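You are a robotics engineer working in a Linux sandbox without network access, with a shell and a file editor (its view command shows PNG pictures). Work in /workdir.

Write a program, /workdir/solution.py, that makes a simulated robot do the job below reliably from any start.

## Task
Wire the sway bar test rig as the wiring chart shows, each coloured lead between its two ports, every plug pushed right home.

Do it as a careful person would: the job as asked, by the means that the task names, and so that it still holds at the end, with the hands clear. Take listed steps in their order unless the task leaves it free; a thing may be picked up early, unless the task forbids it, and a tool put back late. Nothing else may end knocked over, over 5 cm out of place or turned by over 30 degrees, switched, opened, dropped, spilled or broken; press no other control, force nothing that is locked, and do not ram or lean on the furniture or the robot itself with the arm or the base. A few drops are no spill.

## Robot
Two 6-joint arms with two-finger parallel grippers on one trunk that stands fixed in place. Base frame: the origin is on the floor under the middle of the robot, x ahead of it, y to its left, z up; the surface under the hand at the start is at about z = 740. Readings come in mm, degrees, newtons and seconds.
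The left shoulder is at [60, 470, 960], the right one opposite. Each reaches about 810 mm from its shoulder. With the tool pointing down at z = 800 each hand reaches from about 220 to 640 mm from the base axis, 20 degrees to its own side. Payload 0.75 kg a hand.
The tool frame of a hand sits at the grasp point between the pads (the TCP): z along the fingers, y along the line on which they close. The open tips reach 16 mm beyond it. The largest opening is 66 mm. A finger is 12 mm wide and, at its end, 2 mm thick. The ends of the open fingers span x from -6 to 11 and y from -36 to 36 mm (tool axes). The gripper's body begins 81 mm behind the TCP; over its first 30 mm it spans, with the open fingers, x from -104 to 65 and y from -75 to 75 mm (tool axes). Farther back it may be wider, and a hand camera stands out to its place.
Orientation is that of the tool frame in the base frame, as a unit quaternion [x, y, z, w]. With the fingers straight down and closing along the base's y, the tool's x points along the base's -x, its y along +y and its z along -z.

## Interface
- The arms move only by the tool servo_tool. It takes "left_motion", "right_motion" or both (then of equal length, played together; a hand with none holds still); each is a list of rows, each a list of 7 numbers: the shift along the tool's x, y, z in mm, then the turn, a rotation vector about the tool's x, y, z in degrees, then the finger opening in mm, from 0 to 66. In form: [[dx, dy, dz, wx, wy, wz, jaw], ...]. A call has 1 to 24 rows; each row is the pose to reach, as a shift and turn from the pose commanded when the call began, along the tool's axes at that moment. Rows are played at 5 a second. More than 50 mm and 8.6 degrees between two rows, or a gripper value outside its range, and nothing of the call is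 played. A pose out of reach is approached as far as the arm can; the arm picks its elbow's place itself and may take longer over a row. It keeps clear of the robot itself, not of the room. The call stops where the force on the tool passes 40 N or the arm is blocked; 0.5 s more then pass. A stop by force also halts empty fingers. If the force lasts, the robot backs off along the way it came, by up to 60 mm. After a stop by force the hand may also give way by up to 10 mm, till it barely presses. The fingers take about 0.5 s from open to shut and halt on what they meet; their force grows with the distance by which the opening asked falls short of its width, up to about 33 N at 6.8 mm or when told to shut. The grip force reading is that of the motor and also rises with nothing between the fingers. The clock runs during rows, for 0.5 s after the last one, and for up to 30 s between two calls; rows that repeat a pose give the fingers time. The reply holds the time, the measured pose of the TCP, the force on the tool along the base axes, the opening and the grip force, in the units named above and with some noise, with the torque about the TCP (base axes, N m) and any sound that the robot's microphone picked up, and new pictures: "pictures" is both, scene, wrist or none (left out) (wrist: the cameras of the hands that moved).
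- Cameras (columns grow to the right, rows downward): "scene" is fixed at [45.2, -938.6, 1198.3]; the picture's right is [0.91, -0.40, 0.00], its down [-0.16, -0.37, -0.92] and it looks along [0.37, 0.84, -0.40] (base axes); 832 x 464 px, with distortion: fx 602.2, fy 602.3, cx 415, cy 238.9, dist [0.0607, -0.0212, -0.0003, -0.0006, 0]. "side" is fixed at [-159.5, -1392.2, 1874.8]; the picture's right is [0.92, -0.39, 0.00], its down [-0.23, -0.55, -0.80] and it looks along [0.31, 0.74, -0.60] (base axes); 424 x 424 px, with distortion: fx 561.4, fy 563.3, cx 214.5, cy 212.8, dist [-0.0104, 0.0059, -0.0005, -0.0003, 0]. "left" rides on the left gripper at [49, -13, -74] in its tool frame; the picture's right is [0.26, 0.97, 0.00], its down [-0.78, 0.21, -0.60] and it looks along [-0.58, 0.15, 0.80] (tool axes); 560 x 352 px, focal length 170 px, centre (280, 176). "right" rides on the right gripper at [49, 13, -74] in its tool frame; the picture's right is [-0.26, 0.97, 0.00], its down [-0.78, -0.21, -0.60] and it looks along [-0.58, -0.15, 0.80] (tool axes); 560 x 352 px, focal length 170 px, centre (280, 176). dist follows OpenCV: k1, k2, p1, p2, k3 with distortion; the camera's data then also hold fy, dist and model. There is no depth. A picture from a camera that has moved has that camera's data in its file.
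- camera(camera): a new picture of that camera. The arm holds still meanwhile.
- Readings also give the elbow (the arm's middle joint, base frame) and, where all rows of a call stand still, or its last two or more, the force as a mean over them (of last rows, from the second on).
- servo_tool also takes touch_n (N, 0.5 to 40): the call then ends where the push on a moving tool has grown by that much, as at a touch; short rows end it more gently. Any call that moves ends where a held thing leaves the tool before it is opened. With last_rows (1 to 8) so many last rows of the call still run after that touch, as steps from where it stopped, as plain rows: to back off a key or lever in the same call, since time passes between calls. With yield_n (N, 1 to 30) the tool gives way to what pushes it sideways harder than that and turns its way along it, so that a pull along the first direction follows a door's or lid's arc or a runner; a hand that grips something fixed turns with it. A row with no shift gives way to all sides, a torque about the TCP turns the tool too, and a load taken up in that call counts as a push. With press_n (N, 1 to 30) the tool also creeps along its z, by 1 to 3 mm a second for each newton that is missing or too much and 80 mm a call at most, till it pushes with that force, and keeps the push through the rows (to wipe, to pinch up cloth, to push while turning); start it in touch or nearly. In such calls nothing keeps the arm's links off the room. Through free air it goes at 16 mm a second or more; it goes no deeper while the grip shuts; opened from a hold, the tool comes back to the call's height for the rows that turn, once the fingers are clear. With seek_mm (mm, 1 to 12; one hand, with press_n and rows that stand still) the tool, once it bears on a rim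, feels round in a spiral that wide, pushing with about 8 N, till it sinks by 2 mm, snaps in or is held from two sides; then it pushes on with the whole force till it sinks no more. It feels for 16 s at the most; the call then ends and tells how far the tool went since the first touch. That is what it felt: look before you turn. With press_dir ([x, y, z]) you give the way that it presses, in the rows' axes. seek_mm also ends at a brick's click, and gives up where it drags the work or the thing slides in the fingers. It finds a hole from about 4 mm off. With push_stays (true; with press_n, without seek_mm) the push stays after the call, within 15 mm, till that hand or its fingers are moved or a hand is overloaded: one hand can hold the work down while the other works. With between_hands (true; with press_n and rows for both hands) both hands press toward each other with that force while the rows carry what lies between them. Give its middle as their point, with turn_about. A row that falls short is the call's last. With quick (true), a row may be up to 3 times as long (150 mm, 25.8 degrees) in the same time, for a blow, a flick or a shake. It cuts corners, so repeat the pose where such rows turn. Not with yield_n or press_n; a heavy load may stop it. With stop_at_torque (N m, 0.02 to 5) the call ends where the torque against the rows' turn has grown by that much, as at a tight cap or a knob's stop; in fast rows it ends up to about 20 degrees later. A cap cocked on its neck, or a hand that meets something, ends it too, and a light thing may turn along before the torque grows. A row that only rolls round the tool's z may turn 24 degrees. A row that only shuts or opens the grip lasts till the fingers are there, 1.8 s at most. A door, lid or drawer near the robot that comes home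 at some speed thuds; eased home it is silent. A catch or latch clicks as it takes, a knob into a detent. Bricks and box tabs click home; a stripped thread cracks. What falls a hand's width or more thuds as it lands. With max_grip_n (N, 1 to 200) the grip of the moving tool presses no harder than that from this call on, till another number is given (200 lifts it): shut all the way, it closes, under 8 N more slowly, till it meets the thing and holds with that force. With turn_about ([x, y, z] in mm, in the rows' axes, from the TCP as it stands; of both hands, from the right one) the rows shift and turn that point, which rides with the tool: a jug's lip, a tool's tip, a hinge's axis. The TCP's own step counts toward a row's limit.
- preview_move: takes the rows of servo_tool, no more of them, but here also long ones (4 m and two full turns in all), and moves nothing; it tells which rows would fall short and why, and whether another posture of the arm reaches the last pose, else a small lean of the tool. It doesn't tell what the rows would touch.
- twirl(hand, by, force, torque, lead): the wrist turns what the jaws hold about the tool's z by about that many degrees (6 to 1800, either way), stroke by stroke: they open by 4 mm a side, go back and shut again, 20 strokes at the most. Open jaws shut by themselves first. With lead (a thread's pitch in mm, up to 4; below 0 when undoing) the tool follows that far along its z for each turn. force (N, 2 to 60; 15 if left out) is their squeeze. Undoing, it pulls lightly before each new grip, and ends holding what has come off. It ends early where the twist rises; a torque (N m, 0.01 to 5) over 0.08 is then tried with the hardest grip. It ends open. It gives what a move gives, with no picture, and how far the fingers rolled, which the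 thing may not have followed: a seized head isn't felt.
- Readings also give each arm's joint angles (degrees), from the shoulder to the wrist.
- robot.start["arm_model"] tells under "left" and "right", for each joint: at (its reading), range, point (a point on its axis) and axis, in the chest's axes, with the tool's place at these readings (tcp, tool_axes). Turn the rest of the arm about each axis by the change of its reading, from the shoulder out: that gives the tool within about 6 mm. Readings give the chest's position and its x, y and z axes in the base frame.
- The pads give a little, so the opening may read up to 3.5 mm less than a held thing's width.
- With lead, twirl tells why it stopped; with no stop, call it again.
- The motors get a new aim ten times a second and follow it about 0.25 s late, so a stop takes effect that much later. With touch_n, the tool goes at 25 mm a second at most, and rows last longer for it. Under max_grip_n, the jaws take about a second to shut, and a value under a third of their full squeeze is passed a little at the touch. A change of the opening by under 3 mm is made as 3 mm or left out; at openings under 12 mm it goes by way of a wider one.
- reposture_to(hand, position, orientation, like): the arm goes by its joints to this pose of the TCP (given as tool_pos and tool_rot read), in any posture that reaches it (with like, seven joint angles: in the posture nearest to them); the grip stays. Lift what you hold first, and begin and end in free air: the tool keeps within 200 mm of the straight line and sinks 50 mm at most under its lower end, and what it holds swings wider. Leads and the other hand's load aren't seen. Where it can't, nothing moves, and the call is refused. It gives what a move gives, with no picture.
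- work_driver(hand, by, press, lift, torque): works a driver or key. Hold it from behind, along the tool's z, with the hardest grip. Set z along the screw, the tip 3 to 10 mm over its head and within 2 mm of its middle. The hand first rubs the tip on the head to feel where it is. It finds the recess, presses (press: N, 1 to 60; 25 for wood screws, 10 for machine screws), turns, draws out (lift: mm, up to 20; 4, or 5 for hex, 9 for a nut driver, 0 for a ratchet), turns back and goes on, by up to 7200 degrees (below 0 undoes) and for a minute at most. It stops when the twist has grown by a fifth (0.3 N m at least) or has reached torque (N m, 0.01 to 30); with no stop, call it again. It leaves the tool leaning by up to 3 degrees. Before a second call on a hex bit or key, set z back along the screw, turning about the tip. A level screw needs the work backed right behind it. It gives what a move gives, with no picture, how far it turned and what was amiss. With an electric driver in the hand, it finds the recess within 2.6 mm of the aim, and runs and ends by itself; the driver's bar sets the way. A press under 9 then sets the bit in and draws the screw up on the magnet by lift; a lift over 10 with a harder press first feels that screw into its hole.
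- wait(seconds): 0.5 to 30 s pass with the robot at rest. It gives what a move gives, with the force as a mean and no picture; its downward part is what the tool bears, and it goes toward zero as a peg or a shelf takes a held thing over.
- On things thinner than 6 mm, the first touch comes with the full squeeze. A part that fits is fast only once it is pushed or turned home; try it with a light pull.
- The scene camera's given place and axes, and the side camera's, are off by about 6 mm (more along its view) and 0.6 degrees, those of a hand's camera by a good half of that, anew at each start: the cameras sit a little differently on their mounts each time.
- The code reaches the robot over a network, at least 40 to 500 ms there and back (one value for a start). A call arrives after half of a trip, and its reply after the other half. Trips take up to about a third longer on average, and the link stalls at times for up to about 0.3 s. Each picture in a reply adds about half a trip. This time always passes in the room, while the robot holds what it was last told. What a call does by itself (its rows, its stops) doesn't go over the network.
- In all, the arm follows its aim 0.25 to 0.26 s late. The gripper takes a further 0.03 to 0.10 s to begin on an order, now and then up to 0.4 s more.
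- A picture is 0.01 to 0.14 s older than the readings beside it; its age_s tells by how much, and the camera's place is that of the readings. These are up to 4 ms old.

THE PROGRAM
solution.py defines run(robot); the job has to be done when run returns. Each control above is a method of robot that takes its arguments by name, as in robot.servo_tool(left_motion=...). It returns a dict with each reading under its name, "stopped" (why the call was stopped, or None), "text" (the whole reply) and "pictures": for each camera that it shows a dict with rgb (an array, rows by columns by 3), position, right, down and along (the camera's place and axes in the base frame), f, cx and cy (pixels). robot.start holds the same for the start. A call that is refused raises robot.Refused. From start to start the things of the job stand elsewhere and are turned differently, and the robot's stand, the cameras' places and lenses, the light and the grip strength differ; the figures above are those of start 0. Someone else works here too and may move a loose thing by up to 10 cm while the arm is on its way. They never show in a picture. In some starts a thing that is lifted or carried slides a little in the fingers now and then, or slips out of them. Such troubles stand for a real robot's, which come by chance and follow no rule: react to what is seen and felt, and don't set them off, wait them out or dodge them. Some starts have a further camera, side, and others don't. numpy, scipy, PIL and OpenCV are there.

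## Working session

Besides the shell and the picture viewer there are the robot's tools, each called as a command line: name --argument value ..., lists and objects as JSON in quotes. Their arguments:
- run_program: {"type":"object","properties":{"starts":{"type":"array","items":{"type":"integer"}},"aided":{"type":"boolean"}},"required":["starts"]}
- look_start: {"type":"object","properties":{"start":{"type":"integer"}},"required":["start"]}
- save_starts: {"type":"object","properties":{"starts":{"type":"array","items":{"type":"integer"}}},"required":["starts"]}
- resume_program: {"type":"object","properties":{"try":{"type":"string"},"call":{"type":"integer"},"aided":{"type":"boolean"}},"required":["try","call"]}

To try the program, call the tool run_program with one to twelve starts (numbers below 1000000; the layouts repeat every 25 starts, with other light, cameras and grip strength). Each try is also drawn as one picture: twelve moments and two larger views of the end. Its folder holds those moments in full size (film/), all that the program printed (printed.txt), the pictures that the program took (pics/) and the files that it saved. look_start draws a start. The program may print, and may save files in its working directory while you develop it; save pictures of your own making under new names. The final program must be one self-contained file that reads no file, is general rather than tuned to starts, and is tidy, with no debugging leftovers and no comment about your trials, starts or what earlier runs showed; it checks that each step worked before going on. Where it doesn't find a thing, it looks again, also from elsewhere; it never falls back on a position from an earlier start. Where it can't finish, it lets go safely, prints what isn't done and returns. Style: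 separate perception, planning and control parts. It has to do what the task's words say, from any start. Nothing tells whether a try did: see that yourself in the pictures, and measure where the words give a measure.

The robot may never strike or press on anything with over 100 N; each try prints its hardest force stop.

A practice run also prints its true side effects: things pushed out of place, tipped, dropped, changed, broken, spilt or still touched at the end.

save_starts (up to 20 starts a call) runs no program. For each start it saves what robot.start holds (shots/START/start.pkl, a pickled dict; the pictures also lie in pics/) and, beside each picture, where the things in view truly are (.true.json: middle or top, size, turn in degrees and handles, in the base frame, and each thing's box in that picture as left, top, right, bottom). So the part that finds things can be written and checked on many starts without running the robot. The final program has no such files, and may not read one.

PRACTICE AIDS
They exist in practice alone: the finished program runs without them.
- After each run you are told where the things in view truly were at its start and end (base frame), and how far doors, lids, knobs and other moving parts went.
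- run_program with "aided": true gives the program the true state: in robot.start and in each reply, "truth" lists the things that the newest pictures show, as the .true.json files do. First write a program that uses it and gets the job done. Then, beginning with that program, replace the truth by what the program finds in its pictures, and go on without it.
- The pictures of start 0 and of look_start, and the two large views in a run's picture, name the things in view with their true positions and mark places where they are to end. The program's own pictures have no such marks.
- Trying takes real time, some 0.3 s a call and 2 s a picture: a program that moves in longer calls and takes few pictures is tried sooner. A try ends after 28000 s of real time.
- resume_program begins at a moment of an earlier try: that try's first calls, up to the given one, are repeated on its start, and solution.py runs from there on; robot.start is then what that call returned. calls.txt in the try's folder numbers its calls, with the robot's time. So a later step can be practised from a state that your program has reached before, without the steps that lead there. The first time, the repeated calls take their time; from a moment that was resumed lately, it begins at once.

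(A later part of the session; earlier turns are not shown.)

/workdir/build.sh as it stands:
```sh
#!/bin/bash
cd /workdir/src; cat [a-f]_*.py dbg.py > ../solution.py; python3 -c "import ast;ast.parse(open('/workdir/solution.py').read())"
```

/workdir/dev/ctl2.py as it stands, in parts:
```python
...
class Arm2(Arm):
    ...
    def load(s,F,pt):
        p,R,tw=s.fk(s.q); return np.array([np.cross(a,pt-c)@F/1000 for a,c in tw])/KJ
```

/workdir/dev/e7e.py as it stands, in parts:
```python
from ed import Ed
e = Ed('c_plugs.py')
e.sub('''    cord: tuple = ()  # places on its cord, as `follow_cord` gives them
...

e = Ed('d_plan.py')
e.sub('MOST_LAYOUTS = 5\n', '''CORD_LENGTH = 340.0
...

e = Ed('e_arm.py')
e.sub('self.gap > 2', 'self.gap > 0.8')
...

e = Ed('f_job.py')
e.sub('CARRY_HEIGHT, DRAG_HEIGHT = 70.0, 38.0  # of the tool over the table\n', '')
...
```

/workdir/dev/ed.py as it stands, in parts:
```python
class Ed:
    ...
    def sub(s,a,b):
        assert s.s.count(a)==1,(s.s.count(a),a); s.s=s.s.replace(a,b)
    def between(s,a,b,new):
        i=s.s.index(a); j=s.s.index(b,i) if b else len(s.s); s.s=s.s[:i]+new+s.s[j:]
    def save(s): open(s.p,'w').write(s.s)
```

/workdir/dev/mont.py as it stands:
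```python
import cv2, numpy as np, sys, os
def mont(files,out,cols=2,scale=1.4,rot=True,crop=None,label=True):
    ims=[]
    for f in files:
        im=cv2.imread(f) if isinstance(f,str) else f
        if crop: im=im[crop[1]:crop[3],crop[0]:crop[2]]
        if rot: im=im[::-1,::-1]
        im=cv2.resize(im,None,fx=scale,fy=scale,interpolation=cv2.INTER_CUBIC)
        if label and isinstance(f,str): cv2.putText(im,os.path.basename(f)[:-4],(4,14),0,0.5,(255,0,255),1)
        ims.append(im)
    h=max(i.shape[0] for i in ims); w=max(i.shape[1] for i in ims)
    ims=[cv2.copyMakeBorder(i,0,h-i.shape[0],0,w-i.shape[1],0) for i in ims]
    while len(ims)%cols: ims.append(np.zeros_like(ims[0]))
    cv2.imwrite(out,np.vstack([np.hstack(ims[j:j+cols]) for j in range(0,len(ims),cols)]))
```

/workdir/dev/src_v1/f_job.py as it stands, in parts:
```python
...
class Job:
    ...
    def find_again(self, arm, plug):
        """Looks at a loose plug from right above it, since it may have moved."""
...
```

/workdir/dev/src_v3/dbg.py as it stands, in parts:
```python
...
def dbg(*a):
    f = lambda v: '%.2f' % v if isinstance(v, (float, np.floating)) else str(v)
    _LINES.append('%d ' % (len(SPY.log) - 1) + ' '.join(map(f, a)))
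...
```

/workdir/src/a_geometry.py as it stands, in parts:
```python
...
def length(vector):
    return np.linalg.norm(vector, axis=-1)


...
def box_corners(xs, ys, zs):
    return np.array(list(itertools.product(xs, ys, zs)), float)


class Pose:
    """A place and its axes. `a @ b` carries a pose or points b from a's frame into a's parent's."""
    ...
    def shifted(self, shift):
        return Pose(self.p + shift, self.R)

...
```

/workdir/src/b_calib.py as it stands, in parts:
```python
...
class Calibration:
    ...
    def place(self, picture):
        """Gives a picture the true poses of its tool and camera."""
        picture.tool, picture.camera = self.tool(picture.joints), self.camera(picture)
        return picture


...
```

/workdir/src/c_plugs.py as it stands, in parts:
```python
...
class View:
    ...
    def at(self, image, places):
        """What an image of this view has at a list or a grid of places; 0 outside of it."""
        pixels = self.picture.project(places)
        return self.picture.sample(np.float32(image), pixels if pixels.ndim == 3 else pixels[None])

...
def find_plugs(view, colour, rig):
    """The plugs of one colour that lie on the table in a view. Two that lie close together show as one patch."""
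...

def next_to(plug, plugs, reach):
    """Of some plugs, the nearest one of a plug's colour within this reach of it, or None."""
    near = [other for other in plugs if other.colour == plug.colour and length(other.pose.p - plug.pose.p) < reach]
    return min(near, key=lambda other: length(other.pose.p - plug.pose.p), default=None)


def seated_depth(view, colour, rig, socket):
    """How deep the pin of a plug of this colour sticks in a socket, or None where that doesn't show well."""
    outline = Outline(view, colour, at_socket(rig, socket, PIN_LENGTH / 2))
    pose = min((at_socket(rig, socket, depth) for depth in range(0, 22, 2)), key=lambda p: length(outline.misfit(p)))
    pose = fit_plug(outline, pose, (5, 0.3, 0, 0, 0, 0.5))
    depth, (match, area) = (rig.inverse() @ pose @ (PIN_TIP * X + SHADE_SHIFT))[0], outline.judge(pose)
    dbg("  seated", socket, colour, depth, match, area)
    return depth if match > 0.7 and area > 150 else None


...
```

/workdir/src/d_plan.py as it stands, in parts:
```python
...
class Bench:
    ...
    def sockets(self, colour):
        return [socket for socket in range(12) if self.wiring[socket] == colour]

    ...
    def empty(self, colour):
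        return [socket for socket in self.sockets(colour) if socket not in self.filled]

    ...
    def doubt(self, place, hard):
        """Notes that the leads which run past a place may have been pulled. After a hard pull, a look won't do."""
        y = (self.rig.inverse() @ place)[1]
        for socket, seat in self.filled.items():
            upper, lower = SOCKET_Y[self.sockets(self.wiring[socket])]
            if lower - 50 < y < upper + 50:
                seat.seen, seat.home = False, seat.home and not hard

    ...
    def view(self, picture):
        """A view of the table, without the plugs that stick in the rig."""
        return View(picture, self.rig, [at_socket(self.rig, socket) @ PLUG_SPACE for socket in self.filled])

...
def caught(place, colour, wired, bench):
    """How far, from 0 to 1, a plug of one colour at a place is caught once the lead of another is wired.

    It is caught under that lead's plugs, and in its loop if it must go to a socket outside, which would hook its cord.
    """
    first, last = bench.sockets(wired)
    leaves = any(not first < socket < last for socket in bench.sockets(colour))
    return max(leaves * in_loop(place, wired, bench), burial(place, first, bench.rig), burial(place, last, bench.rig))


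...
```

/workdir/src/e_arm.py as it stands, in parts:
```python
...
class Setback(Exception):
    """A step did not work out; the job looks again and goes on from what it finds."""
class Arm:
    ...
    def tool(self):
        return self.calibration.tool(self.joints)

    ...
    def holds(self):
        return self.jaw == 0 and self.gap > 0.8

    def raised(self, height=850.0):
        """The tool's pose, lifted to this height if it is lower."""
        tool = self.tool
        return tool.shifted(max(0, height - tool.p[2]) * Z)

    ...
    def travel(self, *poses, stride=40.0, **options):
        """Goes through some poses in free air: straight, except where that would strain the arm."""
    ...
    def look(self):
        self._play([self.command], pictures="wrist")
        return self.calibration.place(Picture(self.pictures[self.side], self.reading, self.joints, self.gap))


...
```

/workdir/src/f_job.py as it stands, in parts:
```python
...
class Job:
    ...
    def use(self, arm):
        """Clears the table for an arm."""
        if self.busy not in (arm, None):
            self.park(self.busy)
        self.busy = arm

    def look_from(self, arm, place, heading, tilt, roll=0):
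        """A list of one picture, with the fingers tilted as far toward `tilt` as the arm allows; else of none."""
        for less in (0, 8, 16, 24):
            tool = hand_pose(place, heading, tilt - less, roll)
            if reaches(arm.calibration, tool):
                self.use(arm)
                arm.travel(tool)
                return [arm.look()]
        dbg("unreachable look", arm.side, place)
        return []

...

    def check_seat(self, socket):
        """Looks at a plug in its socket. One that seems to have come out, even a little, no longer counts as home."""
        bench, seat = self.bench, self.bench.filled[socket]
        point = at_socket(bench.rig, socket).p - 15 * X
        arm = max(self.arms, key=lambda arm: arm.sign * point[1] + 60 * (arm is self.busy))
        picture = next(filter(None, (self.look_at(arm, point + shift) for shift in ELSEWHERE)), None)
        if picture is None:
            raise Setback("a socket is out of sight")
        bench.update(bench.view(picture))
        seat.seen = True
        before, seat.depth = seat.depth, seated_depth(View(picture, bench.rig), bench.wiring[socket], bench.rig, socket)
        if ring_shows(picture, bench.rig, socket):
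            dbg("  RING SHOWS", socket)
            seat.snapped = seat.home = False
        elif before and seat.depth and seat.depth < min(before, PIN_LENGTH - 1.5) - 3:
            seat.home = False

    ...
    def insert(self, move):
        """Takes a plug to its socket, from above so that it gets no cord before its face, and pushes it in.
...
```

```bash
cd /workdir; ls dev; cat dev/b2.sh dev/ed.py dev/mkresume.py dev/pics.py; ls runs | tail -30
```

```text
b2.sh
brief.py
cal0.py
cal1.py
cand_021_start57.pkl
cand_021_start61.pkl
cand_022_start101.pkl
cand_022_start77.pkl
cand_022_start80.pkl
cand_022_start81.pkl
cand_022_start82.pkl
cand_022_start86.pkl
ch0.py
ch1.py
ch2.py
ch3.py
ch4.py
ch5.py
ch6.py
crop.py
ctl0.py
ctl1.py
ctl2.py
design.py
e7a.py
e7b.py
e7c.py
e7d.py
e7e.py
ed.py
edge.py
f0.py
f1.py
fing0.py
fing1.py
fing2.py
fing3.py
fing4.py
fing5.py
fing6.py
fing7.py
fing8.py
full.py
lib.py
mkresume.py
mont.py
ov0.py
ov1.py
pics.py
r0.py
ring0.py
show.py
src_v1
src_v2
src_v3
st.py
st2.py
st3.py
st4.py
st5.py
stiff.py
t1.py
t10.py
t11.py
t12.py
t13.py
t14.py
t15.py
t16.py
t17.py
t18.py
t2.py
t3.py
t4.py
t5.py
t6.py
t7.py
t8.py
t9.py
top.py
tt.py
u.py
x_collect.py
x_push.py
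#!/bin/bash
for r in "$@"; do python3 /workdir/dev/brief.py $r | grep -v " ok [0-9]*N" | grep -v "^68 survey" | sed -E 's/(\| seated [0-9]+ [a-z]+ [0-9. -]+){4,}.*$/| (inspect)/; s/All six.*home\./OK/; s/STOP the force on the tool passed its limit at/STOP/g; s/Seat\(snapped=(.)[a-z]+, home=(.)[a-z]+, depth=([0-9]+|None)[0-9.]*\)/\1\2 \3/' | cut -c1-330; done
class Ed:
    def __init__(s,name): s.p='/workdir/src/'+name; s.s=open(s.p).read()
    def sub(s,a,b):
        assert s.s.count(a)==1,(s.s.count(a),a); s.s=s.s.replace(a,b)
    def between(s,a,b,new):
        i=s.s.index(a); j=s.s.index(b,i) if b else len(s.s); s.s=s.s[:i]+new+s.s[j:]
    def save(s): open(s.p,'w').write(s.s)
# mkresume.py STEPS RUN:CALL[:sockets not filled] ... : builds a solution.py that skips prepare() when resumed at these moments
import pickle,sys,glob,subprocess
import numpy as np
subprocess.run('/workdir/build.sh')
tol=lambda x:{k:tol(a) for k,a in x.items()} if isinstance(x,dict) else np.asarray(x).tolist()
T=[]
for a in sys.argv[2:]:
    run,call,*less=a.split(':'); call=int(call); d='/workdir/runs/'+run; log=pickle.load(open(d+'/log.pkl','rb')); st=log[0][2]; p,h,v=pickle.load(open(d+'/cal.pkl','rb'))[:3]
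    filled=sorted({int(l.split()[2]) for l in open(d+'/dbg.txt') if l.split()[1:2]==['seated'] and int(l.split()[0])<=call}-set(map(int,less)))
    print(run,call,filled)
    T.append(dict(q=tol(log[call][2]['left_joint angles'])+tol(log[call][2]['right_joint angles']),model=tol(st['arm_model']),cp=tol(st['chest position']),ca=tol(st['chest axes']),p=tol(p),h=float(h),v=tol(v),filled=filled))
open('/workdir/solution.py','a').write(f'''
_T={T!r}
MOST_STEPS={sys.argv[1]}
_init=Job.__init__
def _i(self,robot):
    q=np.r_[robot.start["left_joint angles"],robot.start["right_joint angles"]]; t=self._t=min(_T,key=lambda t:length(q-t["q"]))
    robot.start=dict(robot.start,arm_model=t["model"]); robot.start.setdefault("chest position",t["cp"]); robot.start.setdefault("chest axes",t["ca"]); _init(self,robot)
def _prep(self):
    b=self.bench; t=self._t; b.rig=lying(t["p"],t["h"])
    b.wiring=['red','yellow','red','white','black','green','yellow','black','white','blue','green','blue']
    b.filled={{s:Seat(True,True,True) for s in t["filled"]}}
    for a in self.arms:
        a.calibration=Calibration(a.kinematics,np.array(t["v"][a.side])); a._reset_command(); a.command=a.joints
    self.busy=min(self.arms,key=lambda a:a.tool.p[2]); dbg_cal(self)
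Job.__init__=_i; Job.prepare=_prep
''')
from lib import *
# usage: pics.py out cols scale run:call,call ... (last picture at or before each call)
ims=[]
for a in sys.argv[3:]:
    run,calls=a.split(':'); P,rig,cal,log=loadrun(run)
    for c in map(int,calls.split(',')):
        p=[p for p in P if p.call<=c][-1]; im=bgr(p)[::-1,::-1][20:310,90:470]; im=cv2.resize(im,None,fx=float(sys.argv[2]),fy=float(sys.argv[2]),interpolation=cv2.INTER_CUBIC)
        cv2.putText(im,'%s #%d'%(run[4:],p.call),(4,16),0,.55,(255,0,255),2); ims.append(im)
mont(ims,'/workdir/pics/a.png',int(sys.argv[1]),1,rot=False)
018_start51
018_start8
019_start30
020_start30
021_start33
021_start35
021_start50
021_start52
021_start53
021_start54
021_start55
021_start56
021_start57
021_start59
021_start61
021_start76
022_start101
022_start75
022_start77
022_start78
022_start79
022_start80
022_start81
022_start82
022_start83
022_start84
022_start85
022_start86
023_start77
024_start77
```

```bash
cd /workdir; ls runs/024_start77 runs/024_start77/pics | head -60; cat runs/024_start77/dbg.txt | head -30; awk '$1>=560 && $1<=720' runs/022_start77/dbg.txt | cut -c1-200
```

```text
runs/024_start77:
cal.pkl
calls.txt
dbg.txt
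film
film.png
log.pkl
pics
printed.txt
solution.py

runs/024_start77/pics:
714_right.json
714_right.png
718_right.json
718_right.png
720_right.json
720_right.png
722_right.json
722_right.png
724_right.json
724_right.png
726_right.json
726_right.png
729_right.json
729_right.png
732_left.json
732_left.png
734_left.json
734_left.png
736_left.json
736_left.png
738_left.json
738_left.png
741_right.json
741_right.png
743_right.json
743_right.png
756_left.json
756_left.png
758_left.json
758_left.png
760_left.json
760_left.png
762_left.json
762_left.png
766_right.json
766_right.png
768_right.json
768_right.png
770_right.json
770_right.png
772_right.json
772_right.png
774_right.json
774_right.png
785_right.json
785_right.png
787_right.json
787_right.png
23 survey [('red', [499.0, -26.0], -43, 0.8)]
26 MOVE right red [499.  -26.8] None DRAW 4.31
28   cord [376.4  61.7 755.3] [  0.8 175.   -0. ]
34   down err [-0.8 -0.3 -1.6] 1.67
35   gap 2.30
43   seated 1 yellow 14.90 0.93 261.59
45   seated 3 white 11.83 0.78 88.42
47   seated 4 black 14.69 0.83 157.91
50   seated 5 green 24.25 -0.43 28.89
50   RING SHOWS 5
52   seated 6 yellow 14.70 0.93 270.43
54   seated 7 black 16.19 0.84 243.97
56   seated 8 white 14.48 0.91 274.70
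58   seated 10 green 16.13 0.94 241.64
58 PRESS 5 Seat(snapped=False, home=False, seen=True, depth=None)
63   down err [ 1.9  0.2 -0.4] -0.26
64   gap 0.00
64 SETBACK there is no plug in the socket
88 survey [('red', [451.0, 113.0], -67, 0.93), ('green', [503.0, -52.0], 36, 0.89)]
91 MOVE right green [504.1 -50. ] None DRAW 4.05
93   cord [470.4 -66.9 755.3] [-54.6 -27.2  -0. ]
98   down err [ 0.3 -0.2 -1.5] 1.39
99   gap 0.80
99 SETBACK the green cord was not gripped alone
104   seated 10 green 16.37 0.94 236.53
106   seated 8 white 15.38 0.91 259.48
108   seated 7 black 16.84 0.83 222.87
110   seated 6 yellow 14.35 0.92 269.02
112   seated 4 black 15.20 0.73 50.63
114   seated 3 white 14.73 0.88 188.51
564   seated 9 blue 15.51 0.93 269.13
566 MOVE right blue [ 476.1 -469. ] 11 None 0.03
568   plug [ 475.5 -468.9  746.6] -25.02 moved [-0.5 -0.1] 0.95 grip [-4.   1.4] 26 0.08 
572   down err [ 0.1 -0.3  0.1] -0.14
573   gap 12.90
574   touch 0 0
578   lined [-5.9 -2.4  0. ]
582   lined [-8.  -0.3 -1. ]
586   lined [-6.3 -0.3 -0. ]
587   creep -3 [-2.9  1.3  0.2]
588   creep -1 [-0.3 -0.8  0.4]
589   creep 1 [ 0.5  0.1 -1.1]
590   creep 3 [ 0.8  0.2 -1.2]
591   push 5 [ 2.1  0.3 -0.5] 
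592   push 8 [10.2  0.2  1.5] 
593   push 10 [15.8  0.1  1. ] SNAP
594   push 12 [17.   0.2  0.1] SNAP
600   seated 11 blue 15.70 0.94 260.10
602   seated 11 blue 16.24 0.94 238.30
604   seated 10 green 16.05 0.94 264.23
606   seated 9 blue 15.54 0.93 267.98
608   seated 8 white 15.22 0.92 278.63
610   seated 7 black 16.15 0.83 251.81
612   seated 6 yellow 15.10 0.93 282.35
614   seated 5 green 14.80 0.91 186.24
616   seated 4 black 16.25 0.84 46.69
618   seated 3 white 15.77 0.88 193.20
621   seated 2 red 24.02 0.00 27.33
621   RING SHOWS 2
623   seated 1 yellow 14.52 0.92 255.59
625   seated 0 red 15.33 0.93 246.99
625 PRESS 2 Seat(snapped=False, home=False, depth=None)
630   down err [ 0.6 -0.7  0.8] -0.94
631   gap 0.00
631 SETBACK there is no plug in the socket
655 survey [('red', [499.0, -25.0], -41, 0.81)]
657 MOVE right red [498.3 -24.3] None LAYOUT right 5.75
661   plug [501.2 -27.1 746.6] -38.50 moved [ 4.  -0.3] 0.87 grip [-33.    3.4] 15 3.21 LOOSE
665   down err [-7.   3.6 -1.4] 4.63
666   gap 1.90
666 SETBACK the red plug was not gripped well
671 MOVE right red [499.7 -27.7] None LAYOUT right 6.25
675   plug [501.6 -29.5 746.6] -38.83 moved [ 2.6 -0.2] 0.83 grip [-33.    3.4] 15 2.97 LOOSE
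679   down err [-3.3  3.  -2.2] 3.93
680   gap 1.90
680 SETBACK the red plug was not gripped well
685 MOVE right red [496.8 -30.8] None LAYOUT right 6.70
689   plug [497.7 -32.3 746.6] -41.59 moved [ 1.7 -0.5] 0.81 grip [-33.    3.4] 15 2.97 LOOSE
693   down err [ 0.   0.5 -0.5] 0.60
694   gap 1.50
694 SETBACK the red plug was not gripped well
718 survey [('red', [499.0, -32.0], -44, 0.82)]
```

```bash
cd /workdir; cat dev/lib.py; tail -20 runs/024_start77/calls.txt | cut -c1-200; sed -n 650,675p runs/024_start77/calls.txt | cut -c1-200
```

```text
import pickle,glob,json,time,sys,os
exec(''.join(open(f).read() for f in sorted(glob.glob('/workdir/src/[a-f]_*.py'))),globals())
from mont import mont
np.set_printoptions(suppress=True,precision=2,linewidth=200)
def loadrun(run):
    d=sorted(glob.glob(f'/workdir/runs/{run}*'))[0]; log=pickle.load(open(d+'/log.pkl','rb')); st=log[0][2]
    files=[f for f in sorted(glob.glob(d+'/pics/*.png'),key=lambda f:int(os.path.basename(f).split('_')[0])) if '/000_' not in f]
    files=files[len(files)-sum(len(r['pictures']) for _,_,r in log[1:]):]
    kin={s:Kinematics(st['arm_model'][s],Pose(st['chest position'])) for s in SIDES}
    p,h,v=pickle.load(open(d+'/cal.pkl','rb'))[:3]; cal={s:Calibration(kin[s],v[s]) for s in SIDES}; P=[]
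    for i,(name,kw,r) in enumerate(log[1:]):
        if 'left_tool_pos' in r: last=r
        for s,data in r['pictures'].items():
            r=last
            f=files.pop(0); assert s in f
            tool=Pose(r[s+'_tool_pos'],Rotation.from_quat(r[s+'_tool_rot']).as_matrix())
            q=kin[s].inverse(tool,np.array(r[s+'_joint angles'])[REAL_JOINTS])
            pic=cal[s].place(Picture(dict(data,rgb=cv2.imread(f)[:,:,::-1]),tool,q,r[s+'_finger_gap'])); pic.side=s; pic.file=f; pic.call=i+1; P.append(pic)
    return P,lying(p,h),cal,log
def bgr(p): return np.ascontiguousarray(np.clip(p.rgb if hasattr(p,'rgb') else p,0,255)[:,:,::-1].astype(np.uint8))
def truth(i):
    T={}
    for f in glob.glob(f'/workdir/shots/{i}/pics/*.true.json'):
        for t in json.load(open(f))['things']:
            if t['name'].endswith('plug'):
                h=(t['yaw']+90+180)%360-180; T[tuple(t['centre'])]=(t['name'].split()[0],lying(t['centre'],h),t['tilt'])
    return list(T.values())
RUNS=[(i,'011_start%d'%i if i!=1 else None) for i in (0,2,4,5,6,7,8,10,11)]+[(3,'010_start3')]
COL=dict(red=(0,0,255),yellow=(0,255,255),green=(0,200,0),blue=(255,0,0),white=(255,255,255),black=(0,0,0))
def seg(v):
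    im=np.full(v.hidden.shape+(3,),(90,120,150),np.float32); im[v.hidden]=(150,100,150)
    for c,s in v.shares.items(): im=im*(1-s[...,None])+s[...,None]*COL[c]
    return im.astype(np.uint8)
def draw(im,p,pose,k=1,col=(255,0,255),parts=None):
    for part in parts or (PLUG_BODY,PLUG_BOOT,PLUG_PIN): cv2.polylines(im,[cv2.convexHull((((p.project(pose@part)+.5)*k-.5)*16).astype(np.int32))],True,col,1,cv2.LINE_AA,4)
def dbg(*a): pass
def events(run):
    d=sorted(glob.glob(f'/workdir/runs/{run}'))[0]
    return [(int(l.split()[0]),l.split()[1],l) for l in open(d+'/dbg.txt') if l.split() and l.split()[0].isdigit()]
def crop(im,p,pose,k=6,r=(45,55),over=True,parts=None):
    c=np.rint(p.project(pose.p)).astype(int); big=cv2.resize(im,None,fx=k,fy=k,interpolation=cv2.INTER_CUBIC)
    if over: draw(big,p,pose,k,parts=parts)
    big=cv2.copyMakeBorder(big,600,600,600,600,0)
    return big[600+k*(c[1]-r[1]):600+k*(c[1]+r[1]),600+k*(c[0]-r[0]):600+k*(c[0]+r[0])]
771 1432.0 s servo_tool
772 1436.3 s servo_tool
773 1439.2 s servo_tool
774 1440.0 s servo_tool
775 1444.2 s servo_tool
776 1447.7 s servo_tool
777 1448.5 s servo_tool
778 1450.6 s servo_tool
779 1451.3 s servo_tool
780 1454.7 s servo_tool
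781 1456.2 s servo_tool
782 1457.0 s servo_tool
783 1457.9 s servo_tool
784 1458.6 s servo_tool
785 1460.0 s servo_tool
786 1460.8 s servo_tool
787 1462.5 s servo_tool
788 1464.3 s servo_tool
789 1465.5 s servo_tool
790 1469.1 s servo_tool
650 1225.4 s servo_tool
651 1226.1 s servo_tool
652 1228.8 s servo_tool
653 1229.6 s servo_tool
654 1231.3 s servo_tool
655 1232.1 s servo_tool
656 1236.0 s servo_tool
657 1236.8 s servo_tool
658 1237.6 s reposture_to
659 1238.4 s reposture_to
660 1242.0 s servo_tool
661 1242.7 s servo_tool
662 1244.5 s servo_tool
663 1245.3 s servo_tool
664 1247.6 s servo_tool
665 1248.4 s servo_tool
666 1250.2 s servo_tool
667 1251.0 s servo_tool
668 1253.8 s servo_tool
669 1254.5 s servo_tool
670 1256.9 s servo_tool
671 1257.7 s servo_tool
672 1261.3 s servo_tool
673 1264.9 s servo_tool
674 1265.7 s servo_tool
675 1267.5 s servo_tool
```

```bash
cd /workdir; ls runs/022_start77/pics | grep png | tail -32 | tr '\n' ' '; sed -n 610,665p runs/022_start77/calls.txt | cut -c1-60 | awk 'NR%4==0' ; cd dev; python3 pics.py 3 1.3 022_start77:614,641,643,645,657,661 024_start77:4,8,10,12,14,50
```

```text
824_left.png 826_left.png 828_left.png 830_left.png 833_right.png 835_right.png 837_right.png 839_right.png 841_right.png 843_right.png 845_right.png 847_right.png 849_right.png 851_right.png 853_right.png 856_right.png 858_right.png 861_left.png 863_left.png 865_left.png 867_left.png 869_left.png 871_left.png 873_left.png 875_left.png 878_right.png 880_right.png 882_right.png 884_right.png 886_right.png 888_right.png 890_right.png 613 1166.2 s servo_tool
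617 1171.2 s servo_tool
621 1179.7 s servo_tool
625 1184.6 s servo_tool
629 1189.8 s servo_tool
633 1194.2 s servo_tool
637 1201.7 s servo_tool
641 1207.3 s servo_tool
645 1215.4 s servo_tool
649 1221.3 s servo_tool
653 1227.8 s servo_tool
657 1235.1 s servo_tool
661 1242.0 s servo_tool
665 1246.1 s servo_tool
```

View /workdir/pics/a.png

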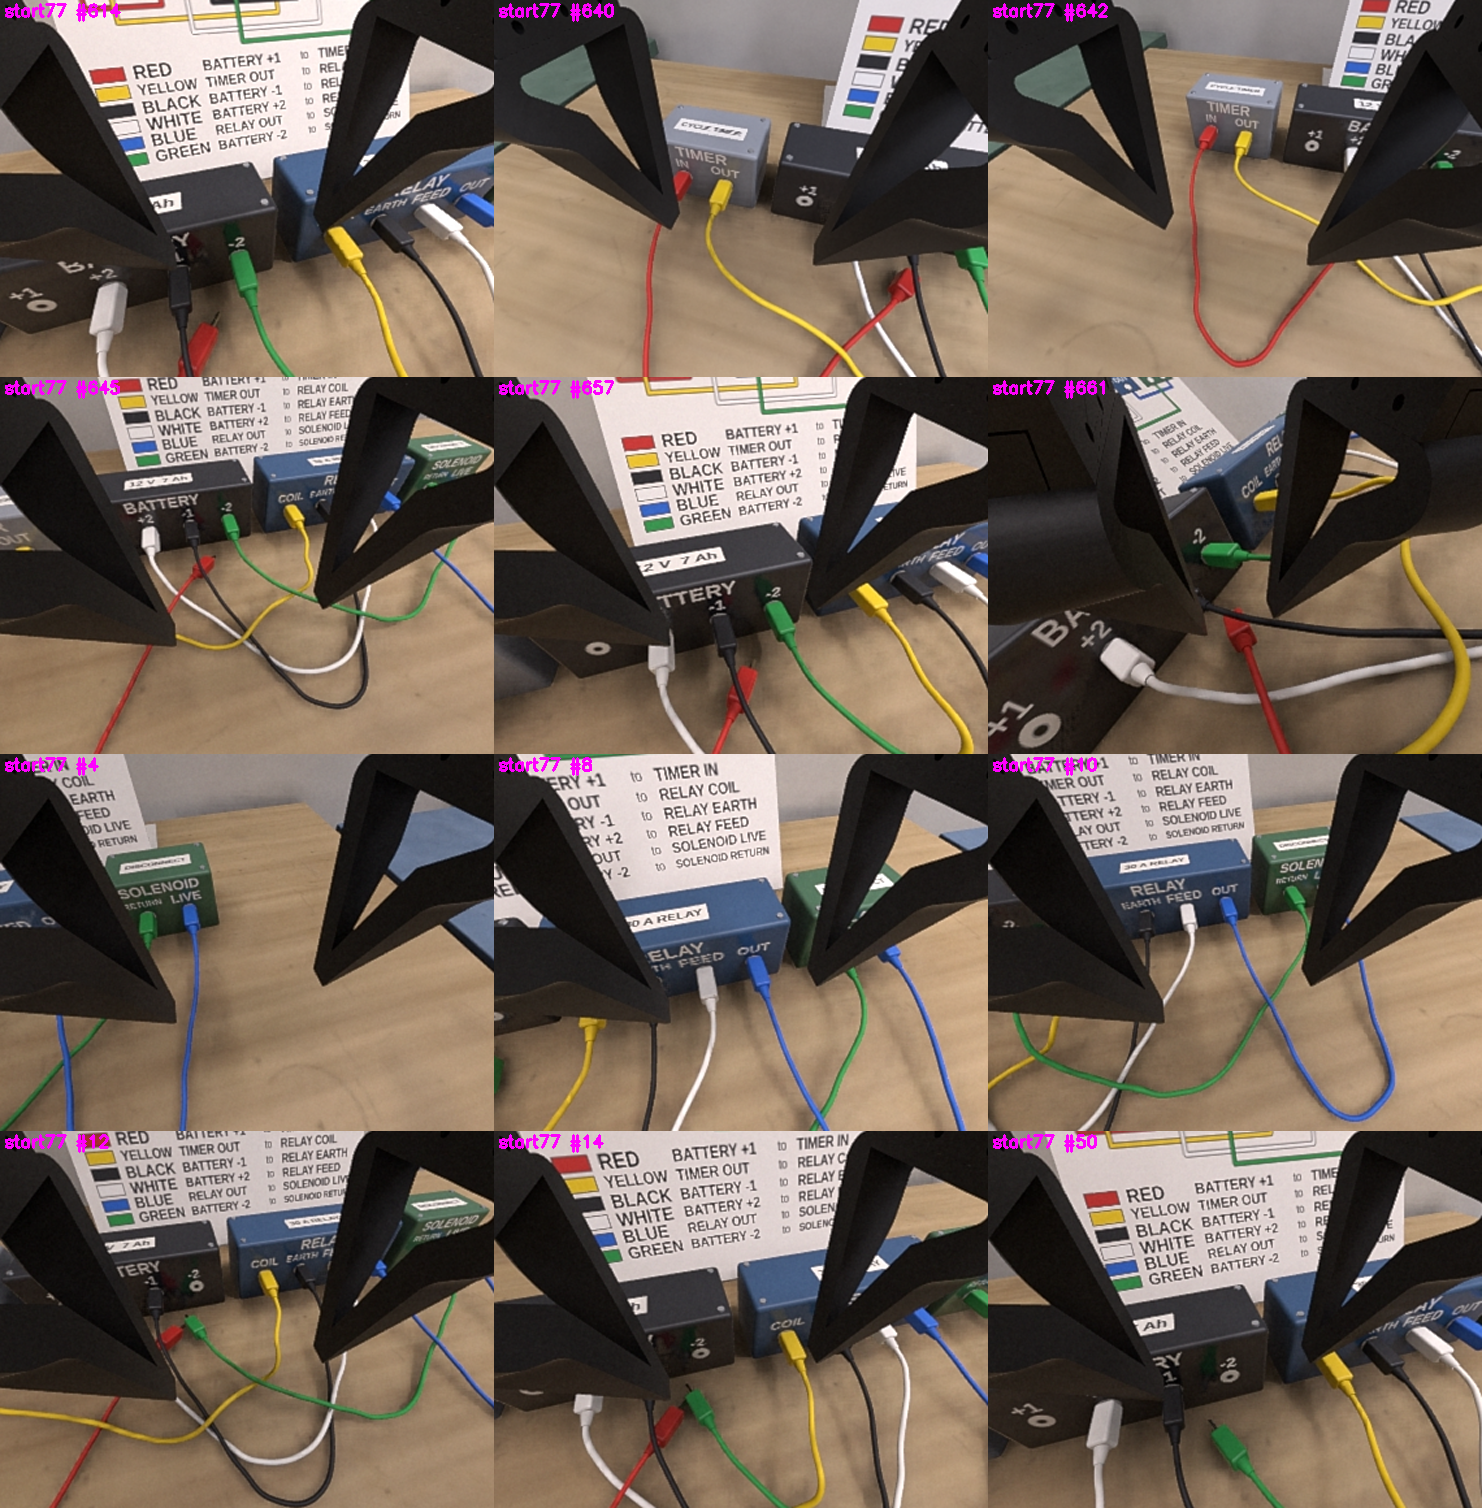

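```bash
cd /workdir; ls runs/024_start77/film; python3 - <<'E'
import pickle,numpy as np
log=pickle.load(open('runs/024_start77/log.pkl','rb'))
for i,(n,kw,r) in enumerate(log[:12]):
    print(i,n,list(kw)[:3],r['clock'],r['right_tool_pos'],r['right_ft_force'],r['right_finger_gap'],r['left_tool_pos'],r.get('stopped'),[l for l in r['text'].split('\n') if 'heard' in l])
log=pickle.load(open('runs/022_start77/log.pkl','rb'))
for i in range(654,662):
    n,kw,r=log[i]; print(i,n,list(kw)[:3],r['clock'],r['right_tool_pos'],r['right_ft_force'],r['right_finger_gap'],r['left_tool_pos'],r.get('stopped'))
E
grep -n "green" runs/022_start77/dbg.txt | cut -c1-150; awk '$1>=380 && $1<=520' runs/022_start77/dbg.txt | grep -E "MOVE|push|seated|gap" | cut -c1-100 | head -60
```

```text
00_538s.png
01_602s.png
02_635s.png
03_707s.png
04_785s.png
05_873s.png
06_920s.png
07_1021s.png
08_1133s.png
09_1257s.png
10_1327s.png
11_1469s.png
0 start [] 1236.8 [488.7, -22.7, 851.2] [4.4, 4.4, 1.4] 65.7 [315.5, 381.9, 975.4] None []
1 reposture_to ['hand', 'like', 'position'] 1237.6 [488.7, -22.7, 851.1] [2.4, 2.3, 0.3] 65.7 [314.7, 381.9, 974.4] None []
2 reposture_to ['hand', 'like', 'position'] 1238.4 [486.5, -25.5, 840.8] [-6.8, -7.5, 0.0] 65.7 [314.6, 382.0, 974.2] None []
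3 servo_tool ['right_motion'] 1242.0 [385.2, -428.3, 869.0] [3.1, 1.1, -0.7] 65.7 [314.2, 382.3, 973.8] None []
4 servo_tool ['right_motion', 'pictures'] 1242.7 [385.1, -428.3, 869.2] [2.8, 0.2, -1.0] 65.7 [314.1, 382.3, 973.7] None []
5 servo_tool ['right_motion'] 1244.5 [475.9, -429.5, 866.3] [-3.7, -1.1, 0.2] 65.7 [314.0, 382.4, 973.5] None []
6 servo_tool ['right_motion', 'pictures'] 1245.3 [476.2, -429.7, 866.4] [-4.0, -0.2, 0.8] 65.7 [313.9, 382.4, 973.4] None []
7 servo_tool ['right_motion'] 1247.6 [474.8, -248.6, 867.7] [-5.3, -2.7, 0.2] 65.7 [313.7, 382.4, 973.0] None []
8 servo_tool ['right_motion', 'pictures'] 1248.4 [474.9, -248.6, 867.8] [-5.3, -2.2, -0.4] 65.7 [313.7, 382.4, 972.9] None []
9 servo_tool ['right_motion'] 1250.2 [384.5, -248.4, 870.9] [4.6, 2.5, -0.3] 65.7 [313.6, 382.5, 972.8] None []
10 servo_tool ['right_motion', 'pictures'] 1251.0 [384.4, -248.5, 870.9] [3.3, 3.0, -1.1] 65.7 [313.6, 382.5, 972.7] None []
11 servo_tool ['right_motion'] 1253.8 [386.1, -81.6, 869.3] [-4.7, -4.6, -0.7] 65.7 [313.4, 382.5, 972.5] None []
654 servo_tool ['right_motion'] 1229.5 [452.3, -389.0, 870.4] [-4.9, -1.1, -0.7] 65.7 [315.4, 382.0, 975.1] None
655 servo_tool ['right_motion', 'pictures'] 1230.3 [452.4, -389.0, 870.5] [-4.1, -0.4, 0.0] 65.7 [315.4, 382.0, 975.1] None
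656 servo_tool ['right_motion'] 1234.3 [489.5, -23.6, 853.9] [-5.0, -6.7, -1.0] 65.7 [315.3, 382.0, 975.1] None
657 servo_tool ['right_motion', 'pictures'] 1235.1 [489.7, -23.4, 854.2] [-4.6, -5.8, -0.9] 65.7 [315.3, 382.0, 975.1] None
658 servo_tool ['right_motion'] 1237.0 [399.0, -25.2, 863.7] [6.4, 7.1, -0.9] 65.7 [315.2, 382.0, 975.1] None
659 servo_tool ['right_motion', 'pictures'] 1237.8 [399.0, -25.2, 863.7] [4.8, 7.8, -1.2] 65.7 [315.2, 382.1, 975.1] None
660 servo_tool ['right_motion'] 1241.2 [465.5, -15.6, 796.1] [-3.7, -4.9, 0.3] 29.6 [314.9, 382.2, 975.0] None
661 servo_tool ['right_motion', 'pictures'] 1242.0 [466.0, -15.3, 796.3] [-3.3, -5.5, 0.7] 29.6 [314.9, 382.2, 975.0] None
4:68 survey [('yellow', [439.0, 221.0], 29, 0.97), ('red', [449.0, 64.0], 16, 0.94), ('yellow', [465.0, 172.0], 28, 0.94), ('red', [445.0, 117.0], 15,
45:169 MOVE right green [ 506.5 -267.8] None LAYOUT right 0.02
50:189 MOVE right green [ 406.2 -224.5] None LAYOUT right 0.03
173:466 MOVE right green [ 514.7 -323.1] 10 None 0.59
188:496   seated 10 green 15.43 0.93 259.49
189:498 MOVE right green [ 431.2 -255.9] 5 None 0.02
204:528   seated 5 green 14.68 0.91 185.64
240:604   seated 10 green 16.05 0.94 264.23
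245:614   seated 5 green 14.80 0.91 186.24
281:819   seated 5 green 14.99 0.91 166.61
286:829   seated 10 green 16.33 0.94 238.86
381   gap 12.90
388   push 5 [ 1.7 -0.2  0.5] 
389   push 8 [8.6 0.4 0.8] 
390   push 10 [13.   0.2  0.3] 
391   push 12 [16.3  0.3 -0.1] SNAP
392   push 14 [16.7  0.1 -1.1] SNAP
398   seated 1 yellow 14.19 0.92 272.84
402 MOVE left yellow [364.8 280.7] None LAYOUT right 2.54
411   gap 12.90
424 MOVE right yellow [358.3  -4.5] 6 None 0.83
431   gap 12.90
441   push 5 [ 7.4 -5.5 -7. ] 
442   push 8 [10.2 -0.3 -7.2] 
443   push 10 [13.6 -0.2 -5.8] 
444   push 12 [18.3  0.2 -4.9] 
450   seated 6 yellow 10.74 0.95 353.54
456   gap 12.90
457   push 10 [15.5  0.2  0.6] SNAP
458   push 12 [16.1  0.3 -0.1] SNAP
464   seated 6 yellow 15.54 0.93 270.73
466 MOVE right green [ 514.7 -323.1] 10 None 0.59
473   gap 12.90
487   push 5 [4.5 0.  0.7] 
488   push 8 [10.9  0.   1.2] 
489   push 10 [15.5 -0.2  1. ] SNAP
490   push 12 [16.4 -0.1 -0.4] SNAP
496   seated 10 green 15.43 0.93 259.49
498 MOVE right green [ 431.2 -255.9] 5 None 0.02
505   gap 12.90
519   push 5 [ 9.1 -0.6  0.7] 
520   push 10 [13.8 -0.   0.8] 
```

```bash
cd /workdir; python3 - <<'E'
import cv2,numpy as np
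ims=[cv2.imread('runs/024_start77/film/'+f) for f in ('07_1021s.png','08_1133s.png','09_1257s.png')]
print(ims[0].shape)
cv2.imwrite('pics/a.png',np.vstack(ims))
E
awk '$1>=498 && $1<=530' runs/022_start77/dbg.txt | cut -c1-120; sed -n 519,528p runs/022_start77/calls.txt
```

```text
(400, 640, 3)
498 MOVE right green [ 431.2 -255.9] 5 None 0.02
500   plug [ 430.1 -256.   746.6] 23.94 moved [-1.1  0.3] 0.95 grip [-4.   1.4] 26 0.00 
504   down err [-0.1  0.8  0.2] -0.15
505   gap 12.90
506   touch 0 0
510   lined [-4.6 -1.9 -1. ]
514   lined [-5.4  0.1  0.2]
515   creep -3 [-3.  -0.8  0.1]
516   creep -1 [-0.3 -0.3 -0.7]
517   creep 1 [ 0.7 -0.5 -0.4]
518   creep 3 [3.  0.1 0.4]
519   push 5 [ 9.1 -0.6  0.7] 
520   push 10 [13.8 -0.   0.8] 
521   push 12 [16.2  0.   0.5] SNAP
522   push 14 [16.7  0.2 -0.2] SNAP
528   seated 5 green 14.68 0.91 185.64
530 MOVE right blue [ 476.4 -412.2] 9 None 0.82
519 1032.2 s servo_tool
520 1034.8 s servo_tool
521 1037.1 s servo_tool
522 1039.5 s servo_tool
523 1040.8 s servo_tool
524 1041.5 s servo_tool
525 1042.7 s servo_tool
526 1044.5 s servo_tool
527 1045.8 s servo_tool
528 1046.6 s servo_tool
```

View /workdir/pics/a.png

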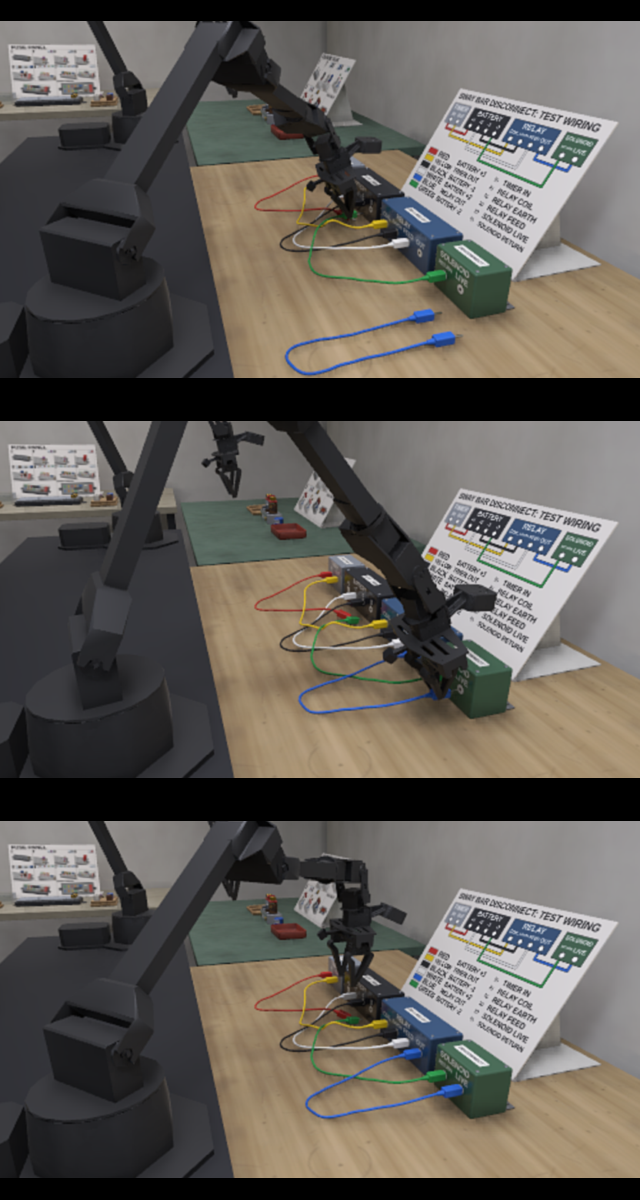

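```bash
cd /workdir/dev; cat > /tmp/e8a.py <<'E'
import sys; sys.path.insert(0,'/workdir/dev')
from ed import Ed
e=Ed('e_arm.py'); e.sub("self.gap > 0.8","self.gap > 0.4"); e.save()
e=Ed('d_plan.py'); e.sub("for socket in bench.sockets(colour))\n    return max(leaves","for socket in bench.empty(colour))\n    return max(leaves"); e.save()
e=Ed('c_plugs.py')
e.between('def next_to(','def seated_depth','''def find_again(view, plug, rig):
    """A plug as another view shows it, or None where it doesn't show at about its pose."""
    for other in find_plugs(view, plug.colour, rig):
        if length(other.pose.p - plug.pose.p) < 12 and other.pose.R[:, 0] @ plug.pose.R[:, 0] > 0.7:
            return other
    return None


def find_cord(view, colour, tool):
    """A tool pose for gripping a cord, shifted sideways to where the cord shows; None where it doesn't."""
    offsets = np.arange(-20, 21.0)
    places = tool @ box_corners(range(-6, 7, 2), offsets, [13]).reshape(-1, len(offsets), 3)
    shares = ndimage.gaussian_filter1d(view.at(view.shares[colour], places).mean(0), 1)
    best = np.argmax(shares - abs(offsets) / 100)
    dbg("  cord aside", offsets[best], shares[best])
    return tool @ Pose(offsets[best] * Y) if shares[best] > 0.3 else None


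''')
e.save()
e=Ed('f_job.py')
e.sub('''        self.use(arm)
        arm.jaw = 30
        arm.travel(arm.raised(), grip.tool.shifted(80 * grip.up), grip.tool.shifted(38 * grip.up))
        seen = next_to(plug, find_plugs(bench.view(arm.look()), plug.colour, bench.rig), 12)
''','''        seen = find_again(self.hover(arm, grip), plug, bench.rig)
''')
e.sub('''    def check_seat(self''','''    def hover(self, arm, grip):
        """Brings the fingers over a grip's place. Gives the view from there."""
        self.use(arm)
        arm.jaw = 30
        arm.travel(arm.raised(), grip.tool.shifted(80 * grip.up), grip.tool.shifted(38 * grip.up))
        return self.bench.view(arm.look())

    def check_seat(self''')
e.sub('''        self.use(arm)
        arm.jaw = grip.opening
        arm.travel(arm.raised(), grip.tool.shifted(70 * Z))
        bench.doubt(plug.pose.p, hard=False)
''','''        grip.tool = find_cord(self.hover(arm, grip), plug.colour, grip.tool)
        if grip.tool is None:
            raise Setback(f"the {plug.colour} cord does not show from close by")
        bench.doubt(plug.pose.p, hard=False)
''')
e.save()
E
python3 /tmp/e8a.py; grep -n "next_to" /workdir/src/*.py; cd /workdir; ./build.sh; cd dev; python3 mkresume.py 5 022_start77:250 021_start57:437 021_start61:362 021_start56:487 022_start79:325
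```

```text
022_start77 250 [0, 2, 8]
021_start57 437 [0, 1, 2, 3, 4, 6, 7, 10, 11]
021_start61 362 [1, 2, 4, 5, 7, 8, 9, 10, 11]
021_start56 487 [0, 1, 2, 4, 5, 7, 8, 9, 10, 11]
022_start79 325 [0, 1, 2, 3, 4, 7, 8]
```

resume_program --try "022_start77" --call 250

```text
start 77: the program ran to its end; ended at 924 s after 204 calls; force stops 0; side effects: none; picture: runs/025_start77/film.png
truly, at the start (base frame, mm): red test lead middle [320.0, 57.0, 744.0]; red plug middle [443.0, 119.0, 747.0], turned -74.0 degrees; red plug middle [447.0, 66.0, 747.0], turned -73.0 degrees; yellow test lead middle [333.0, 138.0, 743.0]; yellow plug middle [434.0, 223.0, 747.0], turned -61.0 degrees; yellow plug middle [462.0, 175.0, 747.0], turned -61.0 degrees; black test lead middle [345.0, -65.0, 744.0]; black plug middle [464.0, -121.0, 747.0], turned -127.0 degrees; black plug middle [432.0, -166.0, 747.0], turned -128.0 degrees; white test lead middle [295.0, -9.0, 744.0]; white plug middle [417.0, 11.0, 747.0], turned -94.0 degrees; white plug middle [431.0, -21.0, 747.0], turned -88.0 degrees; blue test lead middle [347.0, -435.0, 743.0]; blue plug middle [477.0, -409.0, 747.0], turned -91.0 degrees; blue plug middle [476.0, -465.0, 747.0], turned -91.0 degrees; green test lead middle [385.0, -318.0, 743.0]
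truly, at the end (base frame, mm): red test lead middle [402.0, 132.0, 756.0]; red plug middle [528.0, 200.0, 776.0], turned -90.0 degrees; red plug middle [528.0, 75.0, 776.0], turned -90.0 degrees; yellow test lead middle [362.0, 142.0, 751.0]; yellow plug middle [366.0, 283.0, 747.0], turned -34.0 degrees; yellow plug middle [528.0, 155.0, 776.0], turned -90.0 degrees; black test lead middle [406.0, -98.0, 756.0]; black plug middle [528.0, -15.0, 776.0], turned -90.0 degrees; black plug middle [528.0, -185.0, 776.0], turned -90.0 degrees; white test lead middle [419.0, -98.0, 757.0]; white plug middle [528.0, 30.0, 776.0], turned -89.0 degrees; white plug middle [528.0, -230.0, 776.0], turned -90.0 degrees; blue test lead middle [347.0, -438.0, 743.0]; blue plug middle [477.0, -409.0, 747.0], turned -91.0 degrees; blue plug middle [476.0, -465.0, 747.0], turned -91.0 degrees; green test lead middle [357.0, -343.0, 743.0]
Not done: the green plug is missing from port 6 from the left.
Not done: the yellow plug is missing from port 7 from the left.
Not done: the blue plug is missing from port 10 from the left.
Not done: the green plug is missing from port 11 from the left.
Not done: the blue plug is missing from port 12 from the left.
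calls 205 clock 923.5 real 473 setbacks 0
```

resume_program --try "021_start57" --call 437

```text
start 57: the program ran to its end; ended at 1251 s after 182 calls; force stops 0; side effects: none; picture: runs/026_start57/film.png
truly, at the start (base frame, mm): red test lead middle [364.0, 108.0, 743.0]; red plug middle [495.0, 131.0, 747.0], turned -92.0 degrees; red plug middle [493.0, 75.0, 747.0], turned -92.0 degrees; yellow test lead middle [369.0, 245.0, 743.0]; yellow plug middle [496.0, 284.0, 747.0], turned -85.0 degrees; yellow plug middle [501.0, 229.0, 747.0], turned -85.0 degrees; black test lead middle [319.0, -170.0, 758.0]; black plug middle [449.0, -164.0, 747.0], turned -175.0 degrees; black plug middle [438.0, -221.0, 747.0], turned -63.0 degrees; white test lead middle [329.0, -106.0, 743.0]; white plug middle [443.0, -41.0, 747.0], turned -74.0 degrees; white plug middle [462.0, -94.0, 747.0], turned -76.0 degrees; blue test lead middle [351.0, -456.0, 743.0]; blue plug middle [467.0, -393.0, 747.0], turned -74.0 degrees; blue plug middle [483.0, -447.0, 747.0], turned -74.0 degrees; green test lead middle [373.0, -343.0, 743.0]
truly, at the end (base frame, mm): red test lead middle [401.0, 140.0, 757.0]; red plug middle [528.0, 200.0, 776.0], turned -90.0 degrees; red plug middle [528.0, 75.0, 776.0], turned -90.0 degrees; yellow test lead middle [445.0, 2.0, 765.0]; yellow plug middle [528.0, -140.0, 776.0], turned -90.0 degrees; yellow plug middle [528.0, 155.0, 776.0], turned -89.0 degrees; black test lead middle [426.0, -91.0, 761.0]; black plug middle [528.0, -185.0, 776.0], turned -60.0 degrees; black plug middle [528.0, -15.0, 776.0], turned 90.0 degrees; white test lead middle [436.0, -90.0, 768.0]; white plug middle [525.0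, -230.0, 776.0], turned -90.0 degrees; white plug middle [528.0, 30.0, 776.0], turned -90.0 degrees; blue test lead middle [413.0, -342.0, 758.0]; blue plug middle [528.0, -400.0, 776.0], turned -90.0 degrees; blue plug middle [528.0, -275.0, 776.0], turned -90.0 degrees; green test lead middle [428.0, -210.0, 757.0]
Not done: the white plug is not pushed right home in port 9 from the left.
calls 183 clock 1250.7 real 456 setbacks 0
```

resume_program --try "021_start61" --call 362

```text
start 61: the program ran to its end; ended at 1127 s after 164 calls; force stops 0; side effects: none; picture: runs/027_start61/film.png
truly, at the start (base frame, mm): red test lead middle [378.0, 42.0, 744.0]; red plug middle [502.0, 81.0, 747.0], turned -87.0 degrees; red plug middle [505.0, 25.0, 747.0], turned -87.0 degrees; yellow test lead middle [298.0, 105.0, 743.0]; yellow plug middle [428.0, 132.0, 747.0], turned -90.0 degrees; yellow plug middle [428.0, 76.0, 747.0], turned -90.0 degrees; black test lead middle [324.0, -92.0, 743.0]; black plug middle [446.0, -144.0, 747.0], turned -125.0 degrees; black plug middle [414.0, -189.0, 747.0], turned -125.0 degrees; white test lead middle [284.0, 20.0, 743.0]; white plug middle [417.0, 19.0, 747.0], turned -102.0 degrees; white plug middle [405.0, -36.0, 747.0], turned -102.0 degrees; blue test lead middle [403.0, -483.0, 743.0]; blue plug middle [508.0, -402.0, 747.0], turned -65.0 degrees; blue plug middle [532.0, -453.0, 747.0], turned -65.0 degrees; green test lead middle [310.0, -310.0, 743.0]
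truly, at the end (base frame, mm): red test lead middle [397.0, 43.0, 753.0]; red plug middle [528.0, 75.0, 776.0], turned -90.0 degrees; red plug middle [292.0, 83.0, 747.0], turned 42.0 degrees; yellow test lead middle [396.0, 69.0, 754.0]; yellow plug middle [386.0, -41.0, 748.0], turned -177.0 degrees; yellow plug middle [528.0, 155.0, 776.0], turned -90.0 degrees; black test lead middle [427.0, -107.0, 757.0]; black plug middle [528.0, -185.0, 776.0], turned -90.0 degrees; black plug middle [528.0, -15.0, 776.0], turned -89.0 degrees; white test lead middle [453.0, -78.0, 769.0]; white plug middle [528.0, -230.0, 776.0], turned -90.0 degrees; white plug middle [528.0, 30.0, 776.0], turned 90.0 degrees; blue test lead middle [413.0, -340.0, 758.0]; blue plug middle [528.0, -400.0, 776.0], turned -90.0 degrees; blue plug middle [528.0, -275.0, 776.0], turned -90.0 degrees; green test lead middle [427.0, -200.0, 757.0]
Not done: the red plug is missing from port 1 from the left.
Not done: the yellow plug is missing from port 7 from the left.
calls 165 clock 1127.1 real 479 setbacks 0
```

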